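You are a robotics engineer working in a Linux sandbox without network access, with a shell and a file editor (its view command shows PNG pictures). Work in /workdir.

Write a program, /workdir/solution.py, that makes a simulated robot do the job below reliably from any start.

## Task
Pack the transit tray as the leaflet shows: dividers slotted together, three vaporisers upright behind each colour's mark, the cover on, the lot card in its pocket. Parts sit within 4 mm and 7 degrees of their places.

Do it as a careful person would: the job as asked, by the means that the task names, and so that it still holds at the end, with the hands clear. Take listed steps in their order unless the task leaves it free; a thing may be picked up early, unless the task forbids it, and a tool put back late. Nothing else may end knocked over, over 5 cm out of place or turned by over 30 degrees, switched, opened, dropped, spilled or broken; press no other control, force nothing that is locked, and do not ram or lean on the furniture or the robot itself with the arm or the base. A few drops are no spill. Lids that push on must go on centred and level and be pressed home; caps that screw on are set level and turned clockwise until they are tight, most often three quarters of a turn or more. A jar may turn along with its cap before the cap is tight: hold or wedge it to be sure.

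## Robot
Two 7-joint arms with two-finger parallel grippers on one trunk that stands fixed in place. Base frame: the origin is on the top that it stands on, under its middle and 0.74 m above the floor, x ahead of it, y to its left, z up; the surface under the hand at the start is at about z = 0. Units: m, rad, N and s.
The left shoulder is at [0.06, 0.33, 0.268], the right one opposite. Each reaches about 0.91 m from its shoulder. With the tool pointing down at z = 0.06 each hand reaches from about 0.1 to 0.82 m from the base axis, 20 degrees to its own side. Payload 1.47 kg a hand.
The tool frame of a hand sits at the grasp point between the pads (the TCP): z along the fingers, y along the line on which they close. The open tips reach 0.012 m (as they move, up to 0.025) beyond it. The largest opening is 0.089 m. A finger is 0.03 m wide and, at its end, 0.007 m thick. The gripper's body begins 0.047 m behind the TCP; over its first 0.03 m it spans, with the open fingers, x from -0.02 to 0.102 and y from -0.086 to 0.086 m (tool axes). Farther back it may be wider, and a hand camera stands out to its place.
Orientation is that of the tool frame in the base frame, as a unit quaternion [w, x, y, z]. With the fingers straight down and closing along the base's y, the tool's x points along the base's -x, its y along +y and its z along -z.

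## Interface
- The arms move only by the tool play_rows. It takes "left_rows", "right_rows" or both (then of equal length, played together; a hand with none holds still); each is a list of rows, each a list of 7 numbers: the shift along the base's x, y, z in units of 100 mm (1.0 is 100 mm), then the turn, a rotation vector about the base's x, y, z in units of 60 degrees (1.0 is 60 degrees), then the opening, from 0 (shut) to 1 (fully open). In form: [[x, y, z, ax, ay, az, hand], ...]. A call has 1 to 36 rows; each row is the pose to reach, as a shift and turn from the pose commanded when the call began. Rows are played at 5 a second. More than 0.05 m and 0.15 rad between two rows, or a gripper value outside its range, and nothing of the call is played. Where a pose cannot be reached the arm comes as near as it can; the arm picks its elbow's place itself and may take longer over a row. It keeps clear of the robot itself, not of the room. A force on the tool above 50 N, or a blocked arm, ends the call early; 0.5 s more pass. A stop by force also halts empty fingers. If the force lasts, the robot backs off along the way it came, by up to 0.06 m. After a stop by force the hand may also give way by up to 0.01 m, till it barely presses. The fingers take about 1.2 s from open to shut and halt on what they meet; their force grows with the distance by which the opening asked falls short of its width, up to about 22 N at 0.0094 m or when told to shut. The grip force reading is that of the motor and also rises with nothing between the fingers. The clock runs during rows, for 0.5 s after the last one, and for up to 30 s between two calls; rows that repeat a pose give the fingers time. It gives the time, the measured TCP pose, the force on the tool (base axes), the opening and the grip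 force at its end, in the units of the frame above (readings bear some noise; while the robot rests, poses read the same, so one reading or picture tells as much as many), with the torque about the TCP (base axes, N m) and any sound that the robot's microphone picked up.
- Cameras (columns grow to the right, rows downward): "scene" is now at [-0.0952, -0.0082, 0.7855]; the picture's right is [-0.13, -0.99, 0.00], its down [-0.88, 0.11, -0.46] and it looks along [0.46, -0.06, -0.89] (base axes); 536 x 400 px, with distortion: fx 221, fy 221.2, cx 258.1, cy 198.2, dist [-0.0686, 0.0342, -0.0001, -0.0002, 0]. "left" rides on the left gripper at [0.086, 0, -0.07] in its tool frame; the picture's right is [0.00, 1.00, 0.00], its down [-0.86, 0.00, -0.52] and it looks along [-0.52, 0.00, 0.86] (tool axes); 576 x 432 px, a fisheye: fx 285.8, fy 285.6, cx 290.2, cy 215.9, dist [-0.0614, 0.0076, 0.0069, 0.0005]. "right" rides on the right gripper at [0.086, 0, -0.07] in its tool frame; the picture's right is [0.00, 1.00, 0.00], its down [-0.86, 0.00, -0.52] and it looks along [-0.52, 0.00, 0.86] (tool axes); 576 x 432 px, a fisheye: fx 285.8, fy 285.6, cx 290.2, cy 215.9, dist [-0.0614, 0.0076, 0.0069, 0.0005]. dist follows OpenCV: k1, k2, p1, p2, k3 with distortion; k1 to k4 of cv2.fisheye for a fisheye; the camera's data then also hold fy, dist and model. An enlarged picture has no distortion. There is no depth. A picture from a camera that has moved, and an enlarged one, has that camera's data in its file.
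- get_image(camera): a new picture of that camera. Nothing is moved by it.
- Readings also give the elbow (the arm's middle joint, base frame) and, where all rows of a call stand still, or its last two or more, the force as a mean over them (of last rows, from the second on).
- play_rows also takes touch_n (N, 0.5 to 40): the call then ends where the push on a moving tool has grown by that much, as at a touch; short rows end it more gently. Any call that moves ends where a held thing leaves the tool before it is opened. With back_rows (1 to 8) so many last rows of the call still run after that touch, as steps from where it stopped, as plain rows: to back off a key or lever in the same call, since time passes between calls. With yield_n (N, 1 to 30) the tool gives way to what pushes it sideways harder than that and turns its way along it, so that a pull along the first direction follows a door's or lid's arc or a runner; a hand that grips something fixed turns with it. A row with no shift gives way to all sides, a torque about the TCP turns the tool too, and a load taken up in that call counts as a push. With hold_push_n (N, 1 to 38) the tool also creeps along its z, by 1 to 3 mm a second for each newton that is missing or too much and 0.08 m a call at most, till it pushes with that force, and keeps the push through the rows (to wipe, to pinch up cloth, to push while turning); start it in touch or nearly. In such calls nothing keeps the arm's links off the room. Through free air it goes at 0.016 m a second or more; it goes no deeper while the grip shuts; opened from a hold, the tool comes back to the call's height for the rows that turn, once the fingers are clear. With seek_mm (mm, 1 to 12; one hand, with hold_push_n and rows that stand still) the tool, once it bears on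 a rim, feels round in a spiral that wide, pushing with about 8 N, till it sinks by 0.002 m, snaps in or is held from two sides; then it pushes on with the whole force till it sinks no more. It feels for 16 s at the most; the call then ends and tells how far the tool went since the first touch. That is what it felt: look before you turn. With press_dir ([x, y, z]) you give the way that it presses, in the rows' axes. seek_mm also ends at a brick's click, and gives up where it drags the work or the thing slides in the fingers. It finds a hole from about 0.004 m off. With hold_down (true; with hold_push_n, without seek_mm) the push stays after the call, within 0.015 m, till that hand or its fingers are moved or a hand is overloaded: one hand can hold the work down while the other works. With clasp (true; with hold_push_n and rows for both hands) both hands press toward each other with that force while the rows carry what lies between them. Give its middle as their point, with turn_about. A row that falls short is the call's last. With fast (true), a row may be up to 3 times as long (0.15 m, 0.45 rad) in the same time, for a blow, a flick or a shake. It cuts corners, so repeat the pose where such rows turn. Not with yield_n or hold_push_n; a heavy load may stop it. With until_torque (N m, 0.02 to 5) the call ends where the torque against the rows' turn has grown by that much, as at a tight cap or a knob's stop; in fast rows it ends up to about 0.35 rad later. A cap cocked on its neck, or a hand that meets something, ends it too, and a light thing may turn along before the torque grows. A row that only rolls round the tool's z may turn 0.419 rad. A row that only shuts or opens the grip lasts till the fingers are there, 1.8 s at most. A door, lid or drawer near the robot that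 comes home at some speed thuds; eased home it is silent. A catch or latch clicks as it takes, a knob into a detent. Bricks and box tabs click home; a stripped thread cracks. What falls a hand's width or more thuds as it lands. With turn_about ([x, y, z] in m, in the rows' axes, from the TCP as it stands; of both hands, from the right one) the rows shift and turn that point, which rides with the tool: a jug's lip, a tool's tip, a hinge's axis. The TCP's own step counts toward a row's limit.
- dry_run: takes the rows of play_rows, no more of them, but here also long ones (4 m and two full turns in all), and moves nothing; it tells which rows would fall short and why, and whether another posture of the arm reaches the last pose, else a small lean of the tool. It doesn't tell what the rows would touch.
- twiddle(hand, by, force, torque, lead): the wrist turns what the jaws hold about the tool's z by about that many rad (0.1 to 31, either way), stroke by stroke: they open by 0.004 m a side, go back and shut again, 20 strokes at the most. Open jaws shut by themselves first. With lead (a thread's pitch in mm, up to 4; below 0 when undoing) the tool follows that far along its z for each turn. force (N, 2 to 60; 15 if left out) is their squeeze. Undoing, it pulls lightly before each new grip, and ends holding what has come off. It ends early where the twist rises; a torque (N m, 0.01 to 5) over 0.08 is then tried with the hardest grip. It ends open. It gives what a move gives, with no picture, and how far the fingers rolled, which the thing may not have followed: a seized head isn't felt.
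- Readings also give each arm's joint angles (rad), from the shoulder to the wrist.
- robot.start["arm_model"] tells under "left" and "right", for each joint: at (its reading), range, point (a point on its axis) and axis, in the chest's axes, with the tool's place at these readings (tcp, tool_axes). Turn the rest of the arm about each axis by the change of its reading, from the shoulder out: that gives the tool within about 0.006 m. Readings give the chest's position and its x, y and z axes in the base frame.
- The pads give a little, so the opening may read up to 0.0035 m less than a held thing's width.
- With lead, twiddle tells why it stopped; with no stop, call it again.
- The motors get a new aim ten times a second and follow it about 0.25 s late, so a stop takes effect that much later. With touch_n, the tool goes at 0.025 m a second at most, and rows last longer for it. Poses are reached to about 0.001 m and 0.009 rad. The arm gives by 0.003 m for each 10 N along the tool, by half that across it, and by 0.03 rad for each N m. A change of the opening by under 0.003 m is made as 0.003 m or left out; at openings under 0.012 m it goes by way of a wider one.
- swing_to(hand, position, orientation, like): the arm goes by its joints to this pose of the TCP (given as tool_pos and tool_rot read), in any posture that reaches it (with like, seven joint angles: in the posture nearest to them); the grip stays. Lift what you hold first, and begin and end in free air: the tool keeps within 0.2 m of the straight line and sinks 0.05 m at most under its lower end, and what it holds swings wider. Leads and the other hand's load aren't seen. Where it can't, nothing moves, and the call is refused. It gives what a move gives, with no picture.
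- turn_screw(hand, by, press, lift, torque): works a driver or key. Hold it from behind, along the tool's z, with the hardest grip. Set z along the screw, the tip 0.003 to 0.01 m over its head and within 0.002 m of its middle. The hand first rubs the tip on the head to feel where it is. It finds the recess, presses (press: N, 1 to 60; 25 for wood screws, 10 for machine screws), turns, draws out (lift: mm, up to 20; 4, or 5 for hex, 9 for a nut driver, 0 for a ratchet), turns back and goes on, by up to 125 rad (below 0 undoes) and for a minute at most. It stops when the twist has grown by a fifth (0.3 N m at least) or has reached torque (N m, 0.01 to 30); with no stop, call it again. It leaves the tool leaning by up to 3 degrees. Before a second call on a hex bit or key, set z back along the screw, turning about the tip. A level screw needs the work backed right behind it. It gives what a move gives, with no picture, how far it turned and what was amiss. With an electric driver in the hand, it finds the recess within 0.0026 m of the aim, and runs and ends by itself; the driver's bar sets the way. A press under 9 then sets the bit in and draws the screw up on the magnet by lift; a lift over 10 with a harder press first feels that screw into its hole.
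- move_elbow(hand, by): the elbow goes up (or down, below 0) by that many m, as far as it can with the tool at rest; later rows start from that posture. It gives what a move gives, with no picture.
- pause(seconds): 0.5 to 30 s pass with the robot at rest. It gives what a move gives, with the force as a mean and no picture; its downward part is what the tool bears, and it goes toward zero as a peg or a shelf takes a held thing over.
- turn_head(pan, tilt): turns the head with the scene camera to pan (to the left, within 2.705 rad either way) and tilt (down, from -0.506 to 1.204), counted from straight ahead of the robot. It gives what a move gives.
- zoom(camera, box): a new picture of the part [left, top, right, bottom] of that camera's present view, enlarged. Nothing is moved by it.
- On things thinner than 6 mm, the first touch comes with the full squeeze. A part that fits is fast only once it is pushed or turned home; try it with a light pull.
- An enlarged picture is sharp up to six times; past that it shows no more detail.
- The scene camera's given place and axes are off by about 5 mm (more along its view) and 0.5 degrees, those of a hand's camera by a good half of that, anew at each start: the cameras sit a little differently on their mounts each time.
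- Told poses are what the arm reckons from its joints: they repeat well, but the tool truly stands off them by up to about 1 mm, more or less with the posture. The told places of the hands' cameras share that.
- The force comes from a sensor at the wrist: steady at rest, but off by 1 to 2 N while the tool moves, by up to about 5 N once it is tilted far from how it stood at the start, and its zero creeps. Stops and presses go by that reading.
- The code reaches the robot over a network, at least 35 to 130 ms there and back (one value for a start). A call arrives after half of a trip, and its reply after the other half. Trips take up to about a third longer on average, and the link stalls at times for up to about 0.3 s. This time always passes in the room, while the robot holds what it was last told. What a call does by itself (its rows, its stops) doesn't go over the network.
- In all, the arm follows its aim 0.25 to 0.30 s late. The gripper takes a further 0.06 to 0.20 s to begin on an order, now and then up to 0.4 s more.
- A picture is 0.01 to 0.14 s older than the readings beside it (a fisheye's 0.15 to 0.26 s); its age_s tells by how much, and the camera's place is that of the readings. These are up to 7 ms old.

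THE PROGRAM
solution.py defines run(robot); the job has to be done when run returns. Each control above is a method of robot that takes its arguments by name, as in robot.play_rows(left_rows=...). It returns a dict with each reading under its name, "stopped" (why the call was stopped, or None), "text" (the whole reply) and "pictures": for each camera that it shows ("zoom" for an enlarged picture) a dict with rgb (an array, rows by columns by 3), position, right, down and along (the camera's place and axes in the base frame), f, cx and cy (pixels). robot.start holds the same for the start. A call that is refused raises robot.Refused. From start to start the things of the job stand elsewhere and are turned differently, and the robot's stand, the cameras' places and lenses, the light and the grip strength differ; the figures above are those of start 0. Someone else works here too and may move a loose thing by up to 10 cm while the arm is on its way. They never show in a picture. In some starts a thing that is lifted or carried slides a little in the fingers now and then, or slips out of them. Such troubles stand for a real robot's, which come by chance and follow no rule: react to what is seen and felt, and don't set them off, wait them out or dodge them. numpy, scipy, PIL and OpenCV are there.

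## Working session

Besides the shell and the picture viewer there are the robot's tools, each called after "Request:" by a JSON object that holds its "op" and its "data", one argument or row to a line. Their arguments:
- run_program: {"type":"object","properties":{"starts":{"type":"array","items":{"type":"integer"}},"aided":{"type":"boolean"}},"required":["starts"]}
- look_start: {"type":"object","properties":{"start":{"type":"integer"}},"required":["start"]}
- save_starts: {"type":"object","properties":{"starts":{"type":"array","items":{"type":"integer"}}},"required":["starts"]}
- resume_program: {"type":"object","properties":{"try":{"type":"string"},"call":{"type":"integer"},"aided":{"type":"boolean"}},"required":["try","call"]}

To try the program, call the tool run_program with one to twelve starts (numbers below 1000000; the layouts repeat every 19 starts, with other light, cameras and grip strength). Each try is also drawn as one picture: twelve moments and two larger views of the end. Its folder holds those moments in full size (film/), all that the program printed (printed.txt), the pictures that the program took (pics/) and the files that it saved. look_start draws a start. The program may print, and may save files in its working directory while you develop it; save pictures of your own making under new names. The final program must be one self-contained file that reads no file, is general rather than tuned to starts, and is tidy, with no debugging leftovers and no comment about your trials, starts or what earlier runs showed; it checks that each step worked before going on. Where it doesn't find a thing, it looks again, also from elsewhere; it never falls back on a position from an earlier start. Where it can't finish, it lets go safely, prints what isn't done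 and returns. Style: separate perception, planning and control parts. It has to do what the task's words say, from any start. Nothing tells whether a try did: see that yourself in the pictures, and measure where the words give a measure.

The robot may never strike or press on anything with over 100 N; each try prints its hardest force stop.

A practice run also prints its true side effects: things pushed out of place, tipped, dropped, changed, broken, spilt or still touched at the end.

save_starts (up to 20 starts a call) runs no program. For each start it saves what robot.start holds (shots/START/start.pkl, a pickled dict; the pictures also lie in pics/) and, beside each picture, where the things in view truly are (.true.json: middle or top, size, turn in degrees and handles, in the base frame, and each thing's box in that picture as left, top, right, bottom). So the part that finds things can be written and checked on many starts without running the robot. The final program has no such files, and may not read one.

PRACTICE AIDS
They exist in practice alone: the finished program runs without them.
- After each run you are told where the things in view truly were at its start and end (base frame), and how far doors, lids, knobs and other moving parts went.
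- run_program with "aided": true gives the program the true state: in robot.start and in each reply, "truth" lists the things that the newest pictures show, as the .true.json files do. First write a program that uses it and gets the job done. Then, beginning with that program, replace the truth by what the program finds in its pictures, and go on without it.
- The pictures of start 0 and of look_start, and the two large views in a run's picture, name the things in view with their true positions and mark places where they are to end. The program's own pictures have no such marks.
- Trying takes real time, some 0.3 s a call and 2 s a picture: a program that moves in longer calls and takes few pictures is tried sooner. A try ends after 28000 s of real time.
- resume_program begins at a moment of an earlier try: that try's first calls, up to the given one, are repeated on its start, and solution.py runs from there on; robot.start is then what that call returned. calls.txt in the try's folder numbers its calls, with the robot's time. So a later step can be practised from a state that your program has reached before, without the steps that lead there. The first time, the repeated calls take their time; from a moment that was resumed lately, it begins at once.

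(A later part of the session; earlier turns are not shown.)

```bash
cd /workdir && cat src/d_plan.py src/e_arm.py
```

```text
# =============================================================================
# Planning: what is where, and what is to go where
# =============================================================================

CARD_LEAN = np.radians(14.0)    # keeps the hand off the cover while the card goes in


@dataclass(eq=False)
class Part:
    """A part that still stands outside the tray."""
    kind: Kind
    pose: np.ndarray
    colour: str = ""

    def blocks(self, margin=0.0):
        return [b.at(self.pose) for b in bulk(self.kind, margin)]


@dataclass(eq=False)
class Place:
    """A part's place in the frame of the tray.

    The part is let go at the pose release. On its way there it meets a guide
    at each of the heights above that pose that guides lists.
    """
    kind: Kind
    seat: np.ndarray
    release: np.ndarray
    guides: tuple
    colour: str = ""
    filled: bool = False

    def __str__(self):
        return f"{self.colour} {self.kind.name}".strip()


def packing_list(marks):
    """All places, in the order of the leaflet."""
    crest = FLOOR + LONG.height
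    places = []
    for side in (1, -1):
        seat = shift(0, side * PITCH_Y / 2, FLOOR)
        places.append(Place(LONG, seat, seat, (RIM - FLOOR,)))
    for k in (0, -1, 1):
        seat = on_table(k * PITCH_X, 0, np.pi / 2, FLOOR)
        short_by = SHORT.height - SHORT.grip_z + 2.0    # the fingers don't fit between the long ones
        places.append(Place(SHORT, seat, seat @ shift(z=short_by),
                            (crest - FLOOR - short_by, RIM - FLOOR - short_by, 23.0 - short_by)))
    for k, colour in enumerate(marks):
        for row in (0, 1, -1):
            seat = shift((k - 1.5) * PITCH_X, row * PITCH_Y, FLOOR)
            places.append(Place(VAPORISER, seat, seat, (crest - FLOOR, RIM - FLOOR), colour))
    seat = shift(z=LEDGE)
    places.append(Place(COVER, seat, seat, (RIM - LEDGE,)))
    upright = turn(z=np.pi / 2)
    places.append(Place(CARD, shift(POCKET_X, 0, FLOOR) @ upright,
                        shift(POCKET_X - 0.7, 0, 16.0) @ turn(y=CARD_LEAN) @ upright, (POCKET_TOP - 16.0,)))
    return places


class Scene:
    """The tray, its places and the parts that are still outside it."""

    def __init__(self):
        self.tray = None
        self.places = []
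        self.loose = []

    def packed(self, *kinds):
        return [place for place in self.places if place.filled and (place.kind in kinds or not kinds)]

    def blocks(self, but=None, margin=0.0):
        """Blocks for all parts but one, whether loose or packed."""
        parts = [part for part in self.loose if part is not but]
        parts += [Part(place.kind, self.tray @ place.seat) for place in self.packed(LONG, SHORT, VAPORISER)
                  if place is not but]
        return [b for part in parts for b in part.blocks(margin)]


# =============================================================================
# Planning: the arms' reach, grasps and paths
# =============================================================================

CARRY_Z = 135.0         # of a carried part's underside
TRAVEL_Z = 300.0        # of the TCP when the arm swings
PILLARS = ((60.0, 330.0, 50.0), (60.0, -330.0, 50.0), (0.0, 0.0, 45.0))     # x, y, radius

Route = namedtuple("Route", "cost side part hold width lookout grasp release")


class ArmModel:
    """The kinematics of one arm."""

    def __init__(self, start, side):
        model = start["arm_model"][side]
        chest = shift(*1000 * np.array(start["chest position"]))
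        chest[:3, :3] = np.transpose(start["chest axes"])
        tool = shift(*1000 * np.array(model["tcp"]))
        tool[:3, :3] = Rotation.from_matrix(np.transpose(model["tool_axes"])).as_matrix()
        self.side, self.tool = side, chest @ tool
        self.rest, self.limits = np.array(model["at"]), np.array(model["range"])
        self.points = moved(chest, 1000 * np.array(model["point"]))
        self.axes = np.array(model["axis"]) @ chest[:3, :3].T
        self.base = self.points[0, :2]

    def forward(self, angles):
        """The tool's pose and the Jacobian."""
        chain, axes, points = np.eye(4), [], []
        for axis, point, angle in zip(self.axes, self.points, angles - self.rest):
            axes.append(chain[:3, :3] @ axis)
            points.append(moved(chain, point))
            chain = chain @ shift(*point) @ turn(*axis * angle) @ shift(*-point)
        pose = chain @ self.tool
        return pose, np.vstack([np.cross(axes, pose[:3, 3] - points).T, np.transpose(axes)])

    def polar(self, pose):
        """The distance and the bearing of a pose from the arm's base."""
        x, y = pose[:2, 3] - self.base
        return np.hypot(x, y), np.arctan2(y, x)

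    def roll(self, pose):
        """The hand's heading against the outward direction; the wrist ends near half a turn."""
        return wrap(heading(pose) - self.polar(pose)[1])

    def posture(self, pose):
        """Joint angles for a pose with the elbow in the arm's upright plane, or None."""
        free, weights = [0, 1, 3, 4, 5, 6], np.array([1, 1, 1, 300, 300, 300]) / 1000
        angles = np.array([self.polar(pose)[1] * self.axes[0, 2], -0.3, 0.0, 2.2, 0.0, 1.3, 0.0])
        angles[6] = rotation_between(self.forward(angles)[0], pose)[2] * self.forward(angles)[1][5, 6]
        for _ in range(30):
            reached, jacobian = self.forward(angles)
            error = weights * np.r_[pose[:3, 3] - reached[:3, 3], rotation_between(reached, pose)]
            if np.linalg.norm(error) < 1e-4:
                angles[6] = wrap(angles[6])
                return angles
            slopes = weights[:, None] * jacobian[:, free]
            change = slopes.T @ np.linalg.solve(slopes @ slopes.T + 1e-4 * np.eye(6), error)
            angles[free] += change * min(1.0, 0.4 / abs(change).max())
        return None

    def strain(self, pose):
        """A cost that grows as a pose nears the ends of the arm's reach."""
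        angles = self.posture(pose)
        if angles is None:
            return np.inf
        room = np.minimum(angles - self.limits[:, 0], self.limits[:, 1] - angles)
        folded = self.limits[3, 1] - angles[3]      # past this the elbow has to swing aside
        if min(room[[0, 1, 4, 5, 6]]) < 0.06:
            return np.inf
        return (2 * ramp(folded, 0.15, -0.3) + 3 * ramp(angles[3], 1.3, 0.6)
                + ramp(room[6], 0.7, 0.0) * (1 + 3 * ramp(folded, 0.15, -0.1)))

    def path(self, start, end):
        """Poses from one to another that keep off the arm's base and the wrist's end stop."""
        (near, first), (far, last) = self.polar(start), self.polar(end)
        rolled = self.roll(end) - self.roll(start)
        if abs(wrap(heading(end) - heading(start))) < 0.3 and distance(start, end) < 60:
            rolled = wrap(rolled)
        yaw = last - first + rolled
        lean = rotation_between(turn(z=yaw) @ start, end)
        count = int(max(distance(start, end) / 27, (abs(yaw) + np.linalg.norm(lean)) / 0.09)) + 2
        poses = []
        for t in (1 - np.cos(np.pi * np.arange(1, count + 1) / count)) / 2:
            pose = turn(*lean * t) @ turn(z=yaw * t) @ start
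            pose[:3, 3] = (1 - t) * start[:3, 3] + t * end[:3, 3]
            outward = pose[:2, 3] - self.base
            pose[:2, 3] = self.base + outward * max(1.0, min(near, far, 260.0) / np.linalg.norm(outward))
            poses.append(pose)
        return poses


def clearance(pose, opening, obstacles):
    """The least distance of the hand at a pose from some blocks and from the robot's pillars."""
    hand = [b.at(pose) for b in hand_blocks(opening) + WRIST_BLOCKS]
    points = np.vstack([b.lattice(3) for b in hand])
    gaps = [(np.hypot(points[:, 0] - x, points[:, 1] - y) - radius).min() for x, y, radius in PILLARS]
    near = [b for b in obstacles if b.gap(pose[None, :3, 3])[0] < 130]
    if near:
        corners = np.vstack([b.lattice(3) for b in near])
        gaps += [b.gap(points).min() for b in near] + [b.gap(corners).min() for b in hand]
    return min(gaps)


def grasps(kind):
    """Ways to hold a part, as (cost, width, pose of the tool in the part's frame)."""
    ways = [(0.0, kind.width, 0.0, 0.0)]
    if kind is VAPORISER:
        ways += [(2.5, 22.6, np.pi / 2, 0.0)]
        ways += [(cost + 4 * abs(pitch), width, yaw, pitch) for cost, width, yaw, _ in ways
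                 for pitch in (-0.45, -0.25, 0.25, 0.45)]
    for cost, width, yaw, pitch in ways:
        for side in (0.0, np.pi):
            yield cost, width, (shift(z=kind.grip_z + 9 * abs(pitch)) @ turn(z=yaw + side) @ turn(y=pitch)
                                @ shift(z=FINGERTIP) @ POINT_DOWN)


def approach_opening(width):
    return width + (24.0 if width > 6 else 9.0)


def lookout(part, grasp):
    """The pose above a grasp from which the hand camera examines a part."""
    if part.kind is VAPORISER:
        return shift(z=60.0) @ grasp
    if part.kind is COVER:
        return shift(z=100.0) @ grasp
    return shift(*-30.0 * part.pose[:3, 1]) @ shift(z=140.0 - part.kind.grip_z) @ grasp


def lifted(part_pose, hold):
    """The tool's pose when a part has been raised along its own axis to the carrying height."""
    return part_pose @ shift(z=CARRY_Z - part_pose[2, 3]) @ inverse(hold)


def releases(scene, place):
    """The poses in which a part may be let go: all but the card fit either way round."""
    pose = scene.tray @ place.release
    return [pose] if place.kind is CARD else [pose, pose @ turn(z=np.pi)]


def routes(models, scene, part, place, busy_side):
    """The ways to take a part to its place, the best first."""
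    obstacles = scene.blocks(but=part)
    found = []
    for price, width, grip in grasps(part.kind):
        if found and price > min(route.cost for route in found) + 3.0:
            continue
        hold, grasp = inverse(grip), part.pose @ grip
        gap = clearance(grasp, approach_opening(width), obstacles)
        if gap < 0.5:
            continue
        price += 2 * ramp(gap, 12.0, 0.0) * (part.kind is VAPORISER)
        price += ramp(moved(grasp, CAMERA_MOUNT[:3, 3])[0], 480.0, 620.0)      # leaflets stand behind
        for model, release in itertools.product(models, releases(scene, place)):
            cost = price + 0.5 * (model.side != busy_side)
            cost += 3 * ramp(clearance(release @ grip, width, []), 15.0, -5.0)
            cost += 0.1 * abs(model.roll(release @ grip) - model.roll(grasp))
            cost += max(model.strain(grasp), model.strain(lifted(part.pose, hold)))
            cost += max(model.strain(release @ grip), model.strain(lifted(release, hold)))
            if np.isfinite(cost):
                found.append(Route(cost, model.side, part, hold, width, lookout(part, grasp), grasp,
                                   inverse(scene.tray) @ release))
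    return sorted(found, key=lambda route: route.cost)


def descent(start, end, care):
    """Heights from start down to end, closely spaced round those where a touch is likely."""
    heights, z = [], start
    while z > end + 1e-6:
        slow = any(-3.0 < z - level <= 3.5 + 1e-6 for level in care)
        ahead = [level + 3.5 for level in care if level + 3.5 < z - 1e-6]
        z = max(end, z - 1.2) if slow else max([end, z - 30.0] + ahead)
        heights += [z] * (2 if not slow and z in ahead else 1)
    return heights


def tray_viewpoints(model, scene):
    """Poses round the tray from which to calibrate a hand camera, by quarter turns."""
    obstacles = scene.blocks()
    for quarter in range(4):
        choices = []
        for swing, out in itertools.product((0.0, -0.5, 0.5), (35.0, 0.0, -35.0)):
            yaw = (quarter - 1) * np.pi / 2 + swing
            pose = (scene.tray @ turn(z=yaw) @ shift(out, 0, (200.0, 250.0)[quarter % 2]) @ POINT_DOWN)
            cost = model.strain(pose) + 5 * ramp(clearance(pose, FULL_OPENING, obstacles), 25.0, 0.0)
            if cost < 5:
                choices.append((cost + abs(swing) + abs(out - 35) / 70, pose))
        yield [pose for _, pose in sorted(choices, key=lambda choice: choice[0])]


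# =============================================================================
# Control: one arm
# =============================================================================

class Setback(Exception):
    """A step did not work out as planned."""


class Arm:
    """Moves one arm by absolute poses and takes pictures with its camera."""

    def __init__(self, robot, side):
        self.robot, self.side = robot, side
        self.model = ArmModel(robot.start, side)
        self.reply = robot.start
        self.aim, self.opening = self.pose, min(self.width, FULL_OPENING)
        self.mount, self.calibrated = CAMERA_MOUNT, False
        self.lens = Lens(robot.start["pictures"][side])
        self.bench = bench_colour(robot.start["pictures"][side]["rgb"])

    def reading(self, name):
        return np.array(self.reply[f"{self.side}_{name}"], float)

    @property
    def pose(self):
        pose = shift(*1000 * self.reading("tool_pos"))
        pose[:3, :3] = Rotation.from_quat(np.roll(self.reading("tool_rot"), -1)).as_matrix()
        return pose

    @property
    def width(self):
        return 1000 * float(self.reading("grip_width"))

    def rows(self, poses):
        """Rows for some poses, counted from the pose that is commanded now."""
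        rows, before = [], np.zeros(3)
        for pose in poses:
            spin = rotation_between(self.aim, pose)
            other_way = spin * (1 - 2 * np.pi / max(np.linalg.norm(spin), 1e-9))
            before = min(spin, other_way, key=lambda s: np.linalg.norm(s - before))
            rows.append([*(pose[:3, 3] - self.aim[:3, 3]) / 100, *before / np.radians(60),
                         self.opening / FULL_OPENING])
        return {f"{self.side}_rows": np.array(rows).tolist()}

    def follow(self, poses, touch=None):
        """Plays a path; returns why it was stopped, or None."""
        options = {"touch_n": touch} if touch else {}
        for first in range(0, len(poses), 36):
            stretch = poses[first:first + 36]
            self.reply = self.robot.play_rows(**self.rows(stretch), **options)
            if self.reply["stopped"]:
                self.aim = self.pose
                return self.reply["stopped"]
            self.aim = stretch[-1]
            if not touch and distance(self.aim, self.pose) > 1.3:
                self.aim = self.pose
        return None

    def move(self, pose):
        """Goes to a pose through free air."""
        stopped = self.follow(self.model.path(self.aim, pose))
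        if stopped or distance(self.pose, pose) > 8.0:
            raise Setback(f"the {self.side} arm was held up: {stopped}")

    def lower(self, line, start, end, care, touch):
        """Feels its way down through the poses line(height); returns why it stopped."""
        stopped = self.follow([line(z) for z in descent(start, end, care)], touch)
        if stopped:
            rise = line(1.0)[:3, 3] - line(0.0)[:3, 3]
            self.aim = line((self.pose[:3, 3] - line(0.0)[:3, 3]) @ rise)
        return stopped

    def rise(self, z):
        if self.aim[2, 3] < z - 1.0:
            self.move(shift(z=z - self.aim[2, 3]) @ self.aim)

    def travel(self, pose):
        """Brings the empty hand to a pose over the things; False if it is out of reach."""
        turned = abs(self.model.roll(pose) - self.model.roll(self.aim))
        if distance(self.aim, pose) > 70.0 or turned > 0.5:
            above = shift(z=max(0.0, TRAVEL_Z - pose[2, 3])) @ pose
            like = self.model.posture(above)
            if like is None:
                return False
            self.rise(TRAVEL_Z)
            try:
                self.reply = self.robot.swing_to(
                    hand=self.side, position=(above[:3, 3] / 1000).tolist(),
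                    orientation=np.roll(Rotation.from_matrix(above[:3, :3]).as_quat(), 1).tolist(),
                    like=np.clip(like, *self.model.limits.T).tolist())
            except self.robot.Refused:
                return False
            self.aim = above
            if self.reply["stopped"] or distance(above, self.pose) > 3.0:
                self.aim = self.pose
                return False
        if distance(self.aim, pose) < 0.5 and np.linalg.norm(rotation_between(self.aim, pose)) < 0.005:
            return True
        if not self.reaches([pose]):
            return False
        self.move(pose)
        return True

    def reaches(self, poses):
        """Whether the arm, from its present posture, can go through some poses in turn."""
        rows = []
        for start, end in zip([self.aim] + poses, poses):
            rows += self.model.path(start, end)[::-1][::5][::-1]
        return "every row is in reach" in self.robot.dry_run(**self.rows(rows[:36]))["text"]

    def grip(self, opening):
        self.opening = opening
        self.reply = self.robot.play_rows(**self.rows([self.aim] * 2))

    def look(self, points=None, lowest=400):
        """A wide view, or one that is enlarged on those of some points above a pixel row."""
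        self.reply = self.robot.pause(seconds=0.5)
        if points is None:
            picture = self.robot.get_image(camera=self.side)["pictures"][self.side]
            self.bench = bench_colour(picture["rgb"])
        else:
            pixels = self.lens.project(moved(inverse(self.pose @ self.mount), points))
            pixels[:, 1] = np.minimum(pixels[:, 1], lowest)
            low, high = pixels.min(0) - 5, pixels.max(0) + 5
            half = np.clip((high - low).max() / 2, 48, self.lens.size[1] / 2)
            middle = np.clip((low + high) / 2, half, self.lens.size - half)
            box = np.rint([*middle - half, *middle + half]).astype(int).tolist()
            picture = self.robot.zoom(camera=self.side, box=box)["pictures"]["zoom"]
        axes = Rotation.from_matrix(np.transpose([picture[k] for k in ("right", "down", "along")]))
        tool = self.pose
        tool[:3, :3] = axes.as_matrix() @ CAMERA_MOUNT[:3, :3].T
        return View(picture, tool, self.width, self.mount, self.bench)
```

```bash
cd /workdir && cat src/f_job.py src/z_dev.py; cat dev.py; cat t13.py t12.py; cat resume.py build.sh
```

```text
# =============================================================================
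# Control: the job
# =============================================================================

SURVEY = {"right": ((400, -420), (270, -420), (250, -160), (400, -160)),
          "left": ((400, 60), (250, 60), (270, 280), (400, 280))}
SURVEY_Z = 340.0
PARKED = {"left": shift(260, 680, 360) @ POINT_DOWN, "right": shift(260, -680, 360) @ POINT_DOWN}
TRAY_BLOCK = block((-97, 111), 55, (0, 50))


class Packer:
    def __init__(self, robot):
        self.arms = {side: Arm(robot, side) for side in ("left", "right")}
        self.scene = Scene()
        self.busy = None

    def note(self, *words):
        pass

    # ---- Taking turns and looking round

    def use(self, side):
        """The arm of that side, with the other one out of its way."""
        for other in self.arms.values():
            if other.side != side and distance(other.aim, PARKED[other.side]) > 20:
                other.rise(SURVEY_Z)
                if not other.travel(PARKED[other.side]):
                    raise Setback(f"the {other.side} arm can't get out of the way")
        self.busy = side
        return self.arms[side]

    def survey(self):
        """Looks over the bench with both hand cameras and lists what stands where."""
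        views = []
        for side, spots in SURVEY.items():
            arm = self.use(side)
            arm.grip(FULL_OPENING)
            views += [arm.look() for x, y in spots if arm.travel(shift(x, y, SURVEY_Z) @ POINT_DOWN)]
        plan, scene = Plan(views), self.scene
        if scene.tray is None:
            scene.tray = spot_tray(plan)[1]
        scene.loose = []
        first = len(scene.packed(LONG, SHORT))
        rack = spot_rack(plan, first)[1]
        for k, kind in list(enumerate(RACK_ORDER))[first:]:
            scene.loose.append(Part(kind, rack @ shift(0, k * RACK_PITCH, RACK_FLOOR)))
        if not scene.packed(COVER):
            scene.loose.append(Part(COVER, spot_cover(plan)[1]))
        for colour in COLOURS:
            missing = 3 - sum(place.colour == colour for place in scene.packed())
            spots = [(score - ramp(distance(pose, scene.tray), 400.0, 520.0), pose)
                     for score, pose in spot_vaporisers(plan, colour, 9)
                     if TRAY_BLOCK.at(scene.tray).gap(pose[None, :3, 3])[0] > 5]
            spots.sort(key=lambda spot: -spot[0])
            scene.loose += [Part(VAPORISER, pose, colour) for _, pose in spots[:missing]]

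    def calibrate(self, arm):
        """Finds how a hand camera sits, from views of the tray; returns those views."""
        scene, views, poses = self.scene, [], []
        clutter = scene.blocks(margin=2.0)
        arm.grip(FULL_OPENING)
        for choices in tray_viewpoints(arm.model, scene):
            if any(arm.travel(pose) for pose in choices[:3]):
                views.append(arm.look(TRAY_BLOCK.at(scene.tray).lattice()))
                poses.append(fit_standing(views[-1], TRAY, scene.tray, clutter, 14.0).pose)
        arm.mount, fit = fit_mount(views, poses, TRAY, clutter)
        self.note("calibrate", arm, views, fit)
        if len(views) < 3 or fit.quality < 0.35:
            raise Setback("the tray was not seen clearly")
        scene.tray, arm.calibrated = fit.pose, True
        return views

    def read_tray(self):
        """Calibrates the better placed arm on the tray and reads the colour marks."""
        side = min(self.arms, key=lambda s: abs(self.arms[s].model.polar(self.scene.tray)[0] - 400))
        views = self.calibrate(self.use(side))
        facing = min(views, key=lambda view: moved(inverse(self.scene.tray), view.eye)[1])
        facing.camera = facing.tool @ self.arms[side].mount
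        marks, clearness = read_marks(facing, self.scene.tray)
        self.note("marks", marks, clearness)
        self.scene.places = packing_list(marks)

    # ---- Picking up

    def approach(self, part, place):
        """Brings a hand over a part, in a posture from which it can take it to its place."""
        scene, models = self.scene, [arm.model for arm in self.arms.values()]
        for route in routes(models, scene, part, place, self.busy)[:8]:
            arm = self.use(route.side)
            if not arm.calibrated:
                self.calibrate(arm)
            release = scene.tray @ route.release
            if arm.travel(route.lookout) and arm.reaches(
                    [route.grasp, lifted(part.pose, route.hold), lifted(release, route.hold),
                     release @ inverse(route.hold)]):
                return arm, route
            self.note("refused", route)
        raise Setback(f"no arm can take the {place} to its place")

    def examine(self, arm, part, first_look):
        """Measures the pose of the part under the hand."""
        kind = part.kind
        view = arm.look(np.vstack([b.lattice() for b in part.blocks(12.0)]))
        swing = (np.pi / 2, 0.12) if kind is VAPORISER and first_look else (0.1, 0.025)
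        fit = fit_standing(view, kind.shape, part.pose, self.scene.blocks(but=part), 10.0, *swing)
        self.note("examine", view, part, fit)
        if fit.quality < 0.35:
            raise Setback(f"the {kind.name} is not where it was")
        return fit.pose

    def pick(self, part, place):
        """Grips a part and lifts it; returns the arm and the route."""
        for look in range(4):
            arm, route = self.approach(part, place)
            if abs(arm.opening - approach_opening(route.width)) > 1.0:
                arm.grip(approach_opening(route.width))
            expected, part.pose = part.pose, self.examine(arm, part, look == 0)
            if abs(wrap(heading(part.pose) - heading(expected))) < 0.25:
                break
        grasp, kind = part.pose @ inverse(route.hold), part.kind
        depth = kind.height - kind.grip_z
        arm.move(shift(z=max(depth + 12.0, 125.0 - kind.grip_z)) @ grasp)
        stopped = arm.lower(lambda z: shift(z=z) @ grasp, arm.aim[2, 3] - grasp[2, 3], 0.0, (depth,), 4.0)
        if stopped:
            arm.rise(route.lookout[2, 3])
            raise Setback(f"the fingers met something over the {kind.name}")
        arm.grip(0.0)
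        self.note("gripped", arm.width, arm.reading("grasp_force"), arm.reading("force"))
        if abs(arm.width - route.width) > 4.0:
            arm.grip(approach_opening(route.width))
            arm.rise(route.lookout[2, 3])
            raise Setback(f"the fingers missed the {kind.name}")
        self.scene.loose.remove(part)
        arm.move(lifted(part.pose, route.hold))
        return arm, route

    # ---- Putting in

    def sight(self, arm, kind, hold):
        """Measures, in one picture, the held part and the tray under it; returns the hold."""
        scene = self.scene
        held = [b.at(arm.pose @ hold) for b in bulk(kind)]
        view = arm.look(np.vstack([b.lattice() for b in held + [TRAY_BLOCK.at(scene.tray)]]), 300)
        part = fit_held(view, kind.shape, hold)
        clutter = scene.blocks(margin=1.5)
        if kind is not COVER:
            clutter += [b.at(view.tool @ part.pose) for b in bulk(kind, 0.7)]
        tray = fit_standing(view, TRAY, scene.tray, clutter, 4.0, 0.03, 0.015)
        self.note("sight", view, kind, hold, part, tray, clutter)
        if part.quality < 0.2 or tray.quality < 0.2:
            raise Setback(f"the {kind.name} or the tray is not where it should be")
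        scene.tray = tray.pose
        return part.pose

    def insert(self, arm, route, place):
        """Lowers the held part into its place, and tries anew where it catches."""
        scene, kind, hold = self.scene, place.kind, route.hold
        arm.move(lifted(scene.tray @ route.release, hold))
        height = CARRY_Z - route.release[2, 3]
        overshoot = 0.0 if kind in (SHORT, CARD) else 2.5
        for dx, dy in ((0, 0), (0, 0), (0.6, 0.5), (-0.6, -0.5), (0.6, -0.5), (-0.6, 0.5)):
            hold = self.sight(arm, kind, route.hold)
            release = scene.tray @ route.release @ shift(dx, dy)

            def line(z):
                return release @ shift(z=z) @ inverse(hold)

            arm.move(line(height))
            stopped = arm.lower(line, height, -overshoot, place.guides + (0.0,), {VAPORISER.name: 6.0, CARD.name: 3.0}.get(kind.name, 10.0))
            left = (inverse(release) @ arm.pose @ hold)[2, 3]
            self.note("lowered", bool(stopped), left, arm.reading("force"), arm.width, "off", arm.pose[:3, 3] - arm.aim[:3, 3])
            if left < 2.5:
                return hold
            height = place.guides[0] + 8.0
            arm.move(line(height))
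        raise Setback(f"the {place} does not go in")

    def let_go(self, arm, route):
        arm.grip(route.width + 6.0)
        away = arm.aim @ route.hold
        arm.move(away @ shift(z=max(50.0, 140.0 + FINGERTIP - arm.aim[2, 3])) @ inverse(route.hold))

    def press(self, arm, pose, force):
        """Presses down with shut fingers, whose tips should come to rest at a pose.

        Returns how far above that pose they stopped.
        """
        tool = pose @ shift(z=FINGERTIP) @ POINT_DOWN
        arm.grip(0.0)
        arm.move(shift(z=arm.aim[2, 3] - tool[2, 3]) @ tool)
        start = arm.aim[2, 3] - tool[2, 3]
        stopped = arm.lower(lambda z: shift(z=z) @ tool, start, -4.0, (12.0, 6.0, 0.0), force)
        left = arm.pose[2, 3] - tool[2, 3]
        self.note("pressed", bool(stopped), left, arm.reading("force"))
        arm.rise(tool[2, 3] + start)
        return left

    def right_card(self, arm):
        """Tips the leaning card upright with the side of the shut fingers and presses it home."""
        def fingers(edge, z):
            return self.scene.tray @ shift(edge + 16.0, 0, z + FINGERTIP) @ POINT_DOWN

        top = FLOOR + CARD.height
        arm.grip(0.0)
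        if not arm.travel(fingers(POCKET_X + 22.0, 135.0)):
            raise Setback("the card is out of reach")
        self.note("card", arm.look(block((90, 125), 40, (0, 70)).at(self.scene.tray).lattice()), [])
        arm.lower(lambda z: fingers(POCKET_X + 22.0, z), 135.0, top + 3.0, (), 4.0)
        stopped = arm.follow([fingers(edge, top + 3.0) for edge in np.linspace(POCKET_X + 21, POCKET_X + 2.5, 14)], 4.0)
        self.note("tipped", bool(stopped), arm.reading("force"))
        arm.rise(top + 25.0 + FINGERTIP)
        self.note("card", arm.look(block((90, 125), 40, (0, 70)).at(self.scene.tray).lattice()), [])
        self.press(arm, self.scene.tray @ shift(POCKET_X + 12.0, 0, top), 5.0)
        arm.rise(140.0 + FINGERTIP)

    def confirm(self, arm, place, route):
        scene = self.scene
        seat = scene.tray @ place.seat
        view = arm.look(np.vstack([b.at(seat).lattice() for b in bulk(place.kind, 10.0)]))
        clutter = scene.blocks(but=place, margin=1.0) + [b.at(scene.tray) for b in TRAY.solids]
        fit = fit_standing(view, place.kind.shape, seat, clutter, 3.0, 0.03, 0.03)
        self.note("confirm", view, place, fit, clutter)

    def pack(self, place):
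        scene = self.scene
        part = next(p for p in scene.loose if p.kind is place.kind and p.colour == place.colour)
        arm, route = self.pick(part, place)
        self.insert(arm, route, place)
        self.let_go(arm, route)
        if place.kind is SHORT:
            top = scene.tray @ route.release @ inverse(place.release) @ place.seat @ shift(z=SHORT.height)
            if abs(wrap(heading(top) - heading(arm.aim))) > np.pi / 2:
                top = top @ turn(z=np.pi)
            self.press(arm, top, 10.0)
        if place.kind is CARD:
            self.right_card(arm)
        self.confirm(arm, place, route)
        place.filled = True

    def work(self):
        for arm in self.arms.values():
            arm.rise(SURVEY_Z)
        self.survey()
        self.read_tray()
        self.fill()

    def fill(self):
        for place in self.scene.places:
            if not place.filled:
                self.note("start", place)
                self.pack(place)


def run(robot):
    Packer(robot).work()


# ---------------- development recorder (not part of the final program)
import pickle as _pk, time as _tm, traceback as _tb, base64 as _b64
np.set_printoptions(precision=1, suppress=True, linewidth=200)
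_LOG = open("log.txt", "w")
_REC = []
_ST = {"calls": 0, "t": 0.0, "pic": 0}
def _p(*a): print(f"[{_ST['calls']:4d} {_ST['t']:6.1f}]", *a, file=_LOG, flush=True)
def _xyt(p): return np.r_[p[:2, 3], np.degrees(heading(p))]
def _tw(p): return np.r_[p[:3, 3], np.degrees(rotation_between(np.eye(4), p))]
def _over(view, items, text):
    im = np.clip(view.rgb[:, :, ::-1] * 1.15, 0, 255).astype(np.uint8)
    for shape, pose, clutter in items:
        pts, px, nr, scale = visible_edges(view, shape, inverse(view.camera) @ pose, view.hand + list(clutter))
        if not len(px): continue
        off, _ = nearest_edges(view, px, nr, max(1.8, 0.6 * np.median(scale)))
        for (u, v), o, s in zip(px, off, scale):
            cv2.circle(im, (int(u * 16), int(v * 16)), 14, (0, 255, 0) if abs(o) < max(0.7, 0.35 * s) else (0, 0, 255), -1, cv2.LINE_AA, 4)
    cv2.putText(im, f"{_ST['calls']} {text}", (3, 14), 0, 0.5, (0, 255, 255), 1)
    cv2.imwrite(f"o{_ST['calls']:04d}_{text.split()[0]}{len(_REC)}.jpg", im)
def _rec(tag, view, **kw):
    _REC.append(dict(tag=tag, call=_ST["calls"], pic=view.meta, tool=view.tool, camera=view.camera, opening=view.opening, bench=view.bench, **kw))
_oldinit = View.__init__
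def _vinit(self, picture, tool, opening, mount, bench):
    _oldinit(self, picture, tool, opening, mount, bench)
    self.meta = dict(picture, rgb=cv2.imencode(".png", picture["rgb"])[1].tobytes()); self.opening = opening
View.__init__ = _vinit
def _state(P):
    return dict(tray=P.scene.tray, busy=P.busy, loose=[(p.kind.name, p.pose, p.colour) for p in P.scene.loose],
                marks=[p.colour for p in P.scene.places if p.colour][::3], filled=[p.filled for p in P.scene.places],
                arms={s: dict(mount=a.mount, calibrated=a.calibrated, aim=a.aim, opening=a.opening, bench=a.bench) for s, a in P.arms.items()})
def _note(self, what, *a):
    if what == "calibrate":
        arm, views, fit = a
        _p(what, arm.side, len(views), "mount", _tw(inverse(CAMERA_MOUNT) @ arm.mount), "tray", _xyt(fit.pose), "q %.2f" % fit.quality)
        for v in views:
            v.camera = v.tool @ arm.mount; _rec("cal", v, state=_state(self)); _over(v, [(TRAY, fit.pose, self.scene.blocks(margin=2))], "cal")
    elif what == "examine":
        view, part, fit = a
        _p(what, part.colour, part.kind.name, _xyt(fit.pose), "moved", _xyt(fit.pose) - _xyt(part.pose), "q %.2f" % fit.quality)
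        _rec(what, view, kind=part.kind.name, colour=part.colour, guess=part.pose, fit=tuple(fit), state=_state(self))
        _over(view, [(part.kind.shape, fit.pose, self.scene.blocks(but=part))], "examine %.2f" % fit.quality)
    elif what == "sight":
        view, kind, hold, part, tray, clutter = a
        _p(what, "hold", _tw(inverse(hold) @ part.pose), "q %.2f" % part.quality, "tray", _xyt(inverse(self.scene.tray) @ tray.pose), "q %.2f" % tray.quality)
        _rec(what, view, kind=kind.name, hold=hold, part=tuple(part), tray=tuple(tray), state=_state(self))
        _over(view, [(kind.shape, view.tool @ part.pose, []), (TRAY, tray.pose, clutter)], "sight %.2f %.2f" % (part.quality, tray.quality))
    elif what == "confirm":
        view, place, fit, clutter = a
        _p(what, _xyt(inverse(self.scene.tray @ place.seat) @ fit.pose), "q %.2f" % fit.quality)
        _rec(what, view, place=self.scene.places.index(place), fit=tuple(fit), state=_state(self))
        _over(view, [(place.kind.shape, fit.pose, clutter)], "confirm %.2f" % fit.quality)
    elif what == "start":
        _p("=====", a[0]); _REC.append(dict(tag="state", call=_ST["calls"], state=_state(self)))
    elif what in ("refused", "route"):
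        r = a[0]; _p(what, r.side, "cost %.1f" % r.cost, "w", r.width, "grasp", _xyt(r.grasp), "tilt %.0f" % np.degrees(np.arccos(-r.grasp[2, 2])), _ST.get("dry", "")[:200] if what == "refused" else "")
    elif a and isinstance(a[0], View):
        _rec(what, a[0], state=_state(self)); _over(a[0], a[1], what); _p(what, *a[2:])
    else:
        _p(what, *[("%.1f" % x if isinstance(x, float) else x) for x in a])
Packer.note = _note
class _Spy:
    def __init__(s, r): s._r = r; s.start = r.start; s.Refused = r.Refused
    def __getattr__(s, n):
        f = getattr(s._r, n)
        def g(**k):
            try: o = f(**k)
            except s._r.Refused as e:
                _ST["calls"] += 1; _ST["dry"] = str(e); _p("REFUSED", n, str(e)[:200]); raise
            _ST["calls"] += 1; _ST["t"] = o.get("time_s", _ST["t"])
            if n == "dry_run": _ST["dry"] = o["text"]
            if o.get("stopped") and "as much as was asked" not in str(o["stopped"]): _p("STOP", n, o["stopped"])
            if n != "dry_run" and ("sound" in o["text"].lower() or "heard" in o["text"].lower()): _p("SOUND", [l for l in o["text"].split("\n") if "sound" in l.lower() or "heard" in l.lower()])
            return o
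        return g
def _resume(robot):
    st, first, call = _pk.loads(_b64.b64decode(RESUME))
    _ST["calls"] = call
    for side in ("left", "right"): first["pictures"][side]["rgb"] = np.zeros((432, 576, 3), np.uint8)
    robot.start = {**first, **{k: v for k, v in robot.start.items() if k != "pictures"}, "arm_model": first["arm_model"]}
    P = Packer(robot); K = {k.name: k for k in (LONG, SHORT, CARD, VAPORISER, COVER)}
    P.scene.tray, P.busy = np.array(st["tray"]), st["busy"]
    P.scene.loose = [Part(K[n], np.array(p), c) for n, p, c in st["loose"]]; P.scene.places = packing_list(st["marks"])
    for p, f in zip(P.scene.places, st["filled"]): p.filled = f
    for side, d in st["arms"].items():
        for k, v in d.items(): setattr(P.arms[side], k, np.array(v) if isinstance(v, list) else v)
    RESUME_HOOK(P)
def RESUME_HOOK(P): P.fill()
RESUME = ""
_run = run
def run(robot):
    t0 = _tm.time()
    if not RESUME: _REC.append(dict(tag="first", start={**robot.start, "pictures": {k: dict(v, rgb=None) for k, v in robot.start["pictures"].items()}}))
    try:
        if RESUME: _resume(_Spy(robot))
        else: _run(_Spy(robot))
    except Exception:
        _p(_tb.format_exc()); print(_tb.format_exc().strip().split("\n")[-1])
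    _p("end; real %.0f s" % (_tm.time() - t0))
    _pk.dump(_REC, open("rec.pkl", "wb"))
import glob,pickle,sys,time,types,json,os
import numpy as np,cv2,mont
src=''.join(open(f).read() for f in sorted(glob.glob('/workdir/src/[a-y]_*.py')))
open('/workdir/core.py','w').write(src)
from core import *
np.set_printoptions(precision=2,suppress=True,linewidth=200)
def tool_of(pic,pos):
    C=np.eye(4);C[:3,:3]=Rotation.from_matrix(np.c_[pic['right'],pic['down'],pic['along']]).as_matrix()
    T=C@inverse(CAMERA_MOUNT);T[:3,3]=np.array(pos)*1e3;return T
def survey_views(s):
    return [View(p,tool_of(p,st[c+'_tool_pos']),st[c+'_grip_width']*1e3,CAMERA_MOUNT,bench_colour(p['rgb'])) for c,p,st in pickle.load(open(f'/workdir/runs/006_start{s}/log.pkl','rb'))]
def xyt(p): return np.r_[p[:2,3],np.degrees(heading(p))]
def overlay(view,items,sc=1.0,gain=1.2,text=''):
    im=cv2.resize(np.clip(view.rgb[:,:,::-1]*float(gain),0,255).astype(np.uint8),None,fx=sc,fy=sc,interpolation=cv2.INTER_CUBIC)
    for shape,pose,clutter in items:
        pts,px,nr,scale=visible_edges(view,shape,inverse(view.camera)@pose,view.hand+list(clutter))
        if not len(px): continue
        off,_=nearest_edges(view,px,nr,max(1.8,0.6*np.median(scale)))
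        for (u,v),o,s in zip((px+0.5)*sc-0.5,off,scale):
            cv2.circle(im,(int(u*16),int(v*16)),16,(0,255,0) if abs(o)<max(0.7,0.35*s) else (0,0,255),-1,cv2.LINE_AA,4)
    cv2.putText(im,text,(3,14),0,0.5,(0,255,255),1)
    return im

KINDS={k.name:k for k in(LONG,SHORT,CARD,VAPORISER,COVER)}
def recs(run,tag=None): return [r for r in pickle.load(open(f'/workdir/runs/{run}/rec.pkl','rb')) if tag is None or r['tag'] in tag.split(',')]
def rview(r,mount=None):
    p=dict(r['pic'],rgb=cv2.imdecode(np.frombuffer(r['pic']['rgb'],np.uint8),1))
    return View(p,r['tool'],r['opening'],inverse(r['tool'])@r['camera'] if mount is None else mount,r['bench'])
def rscene(r):
    st=r['state'];sc=Scene();sc.tray=st['tray'];sc.loose=[Part(KINDS[n],p,c) for n,p,c in st['loose']]
    if st['marks']:
        sc.places=packing_list(st['marks'])
        for p,f in zip(sc.places,st['filled']): p.filled=f
    return sc
def tw(p): return np.r_[p[:3,3],np.degrees(rotation_between(np.eye(4),p))]
from dev import *
from truth import truth
exec(open('t12.py').read().split("def wide")[1].split("if __name__")[0].join(["def wide",""]))
def sharpen(views,guess):
    top=moved(guess,[[0,0,100.]])
    usable=[v for v in views if v.lens.covers(v.project(top),12)[0] and not hidden(top,v.eye,v.hand)[0]]
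    usable=sorted(usable,key=lambda v:np.linalg.norm(v.eye-top))[:3]
    if len(usable)<2: return 0,guess
    steps=np.arange(-7.5,7.6,1.25);off=np.array([(x,y,0) for x in steps for y in steps]);yaws=np.radians(np.arange(0,180,12))
    S=np.zeros((len(usable),len(yaws),len(off)))
    for i,v in enumerate(usable):
        if 'm' not in v.__dict__: v.m=edge_maps(v,0.6)
        back=inverse(v.camera)
        for j,yaw in enumerate(yaws):
            pose=on_table(*guess[:2,3],yaw);points,_,normals,scale=visible_edges(v,VAPORISER.shape,back@pose,v.hand)
            if len(points)<10: continue
            bins=np.rint(np.arctan2(normals[:,1],normals[:,0])*8/np.pi).astype(int)%8
            px=v.lens.project(moved(back@pose,points)+(off@back[:3,:3].T)[:,None]);u,w=np.moveaxis(np.rint(np.clip(px,0,v.lens.size-1)).astype(int),-1,0)
            S[i,j]=(v.m[bins,w,u]).mean(1)
    B=S.max(2);j=B.sum(0).argmax()
    return B[:,j].mean(),S.mean(),on_table(*(guess[:2,3]+off[S[:,j].argmax(1)].mean(0)[:2]),yaws[j])
for s,V in [(s,survey_views(s)) for s in [0,1,3,4,5,6,9,13,14,15,16,17]]+[(0,wide('009_start0')[:8])]:
    P=Plan(V);T=truth(s);t0=time.time();o=''
    for col in('white','pink'):
        tt=np.array([np.r_[np.array(t['centre'][:2])*1e3,t['yaw']] for t in T if col in t['name']]);tr=[];fl=[]
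        for sc,p in spot_vaporisers(P,col,22 if col=='white' else 5):
            if not(60<p[0,3]<600 and -450<p[1,3]<450): continue
            r=sharpen(V,p)
            if len(r)==2: continue
            q,m,p2=r;d=xyt(p2)-tt;d=d[np.hypot(d[:,0],d[:,1]).argmin()]
            if np.hypot(*d[:2])<15: tr.append('%.2f/%.2f/%.2f(%.0f)'%(sc,q,m,(d[2]+90)%180-90))
            else: fl.append((q,sc,m))
        o+=col[0]+' '+' '.join(tr)+' F '+' '.join('%.2f/%.2f/%.2f'%(b,a,m) for a,b,m in sorted(fl)[::-1][:2])+' | '
    print(s,o,'%.0fs'%(time.time()-t0))
from dev import *
from truth import truth
for s in range(19):
    T=truth(s);g=lambda n:np.array([t['centre'][:2] for t in T if n in t['name']])*1e3
    tr,cd,V=g('tray')[0],g('card')[0],g('vapor');d=np.linalg.norm(V[:,None]-V,axis=2)+np.eye(len(V))*999
    print(s,'tray',tr,'card',cd,'vx',V[:,0].min(),V[:,0].max(),'dx card %.0f'%(V[:,0].max()-cd[0]),'dy tray',(V[:,1]-tr[1]).min(),(V[:,1]-tr[1]).max(),'maxd %.0f'%np.linalg.norm(V-tr,axis=1).max(),'min gap %.0f'%d.min())
def wide(run):
    out=[]
    for f in sorted(glob.glob(f'runs/{run}/pics/*_left.json')+glob.glob(f'runs/{run}/pics/*_right.json')):
        if '/000_' in f: continue
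        p=json.load(open(f));p['rgb']=cv2.imread(f[:-4]+'png')[:,:,::-1].copy()
        C=np.eye(4);C[:3,:3]=Rotation.from_matrix(np.c_[p['right'],p['down'],p['along']]).as_matrix();C[:3,3]=np.array(p['position'])*1e3
        out.append(View(p,C@inverse(CAMERA_MOUNT),88.8,CAMERA_MOUNT,bench_colour(p['rgb'])))
    return out
if __name__=='__main__':
    V=wide('009_start0')[:8];P=Plan(V);print(len(V))
    for sc,p in spot_vaporisers(P,'white',9): print('%.2f'%sc,xyt(p))
    mont.mont([V[i].rgb[::-1,::-1,::-1].copy() for i in(3,4,7)],'v/a.png',3)
"""usage: resume.py RUN INDEX_OF_PLACE [first_run] [hook.py] -> builds solution.py for resume; prints the call"""
import sys,pickle,base64,subprocess,numpy as np
run,k=sys.argv[1],int(sys.argv[2]);R=pickle.load(open(f'runs/{run}/rec.pkl','rb'))
first=[r for r in pickle.load(open(f'runs/{sys.argv[3] if len(sys.argv)>3 else run}/rec.pkl','rb')) if r['tag']=='first'][0]['start']
r=[r for r in R if r['tag']=='state' and sum(r['state']['filled'])==k][0]
def plain(x):
    if isinstance(x,dict): return {a:plain(b) for a,b in x.items()}
    if isinstance(x,(list,tuple)): return [plain(a) for a in x]
    return x.tolist() if isinstance(x,(np.ndarray,np.generic)) else x
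subprocess.run('./build.sh');s=open('solution.py').read()
s=s.replace('RESUME = ""','RESUME = "%s"'%base64.b64encode(pickle.dumps((plain(r['state']),plain(first),r['call']))).decode())
if len(sys.argv)>4: s+='\n'+open(sys.argv[4]).read()
open('solution.py','w').write(s);print('resume at call',r['call'])
#!/bin/bash
cd /workdir && cat src/[a-y]_*.py src/z_dev.py > solution.py && python3 -c "import ast;ast.parse(open('solution.py').read())" && wc -l solution.py
```

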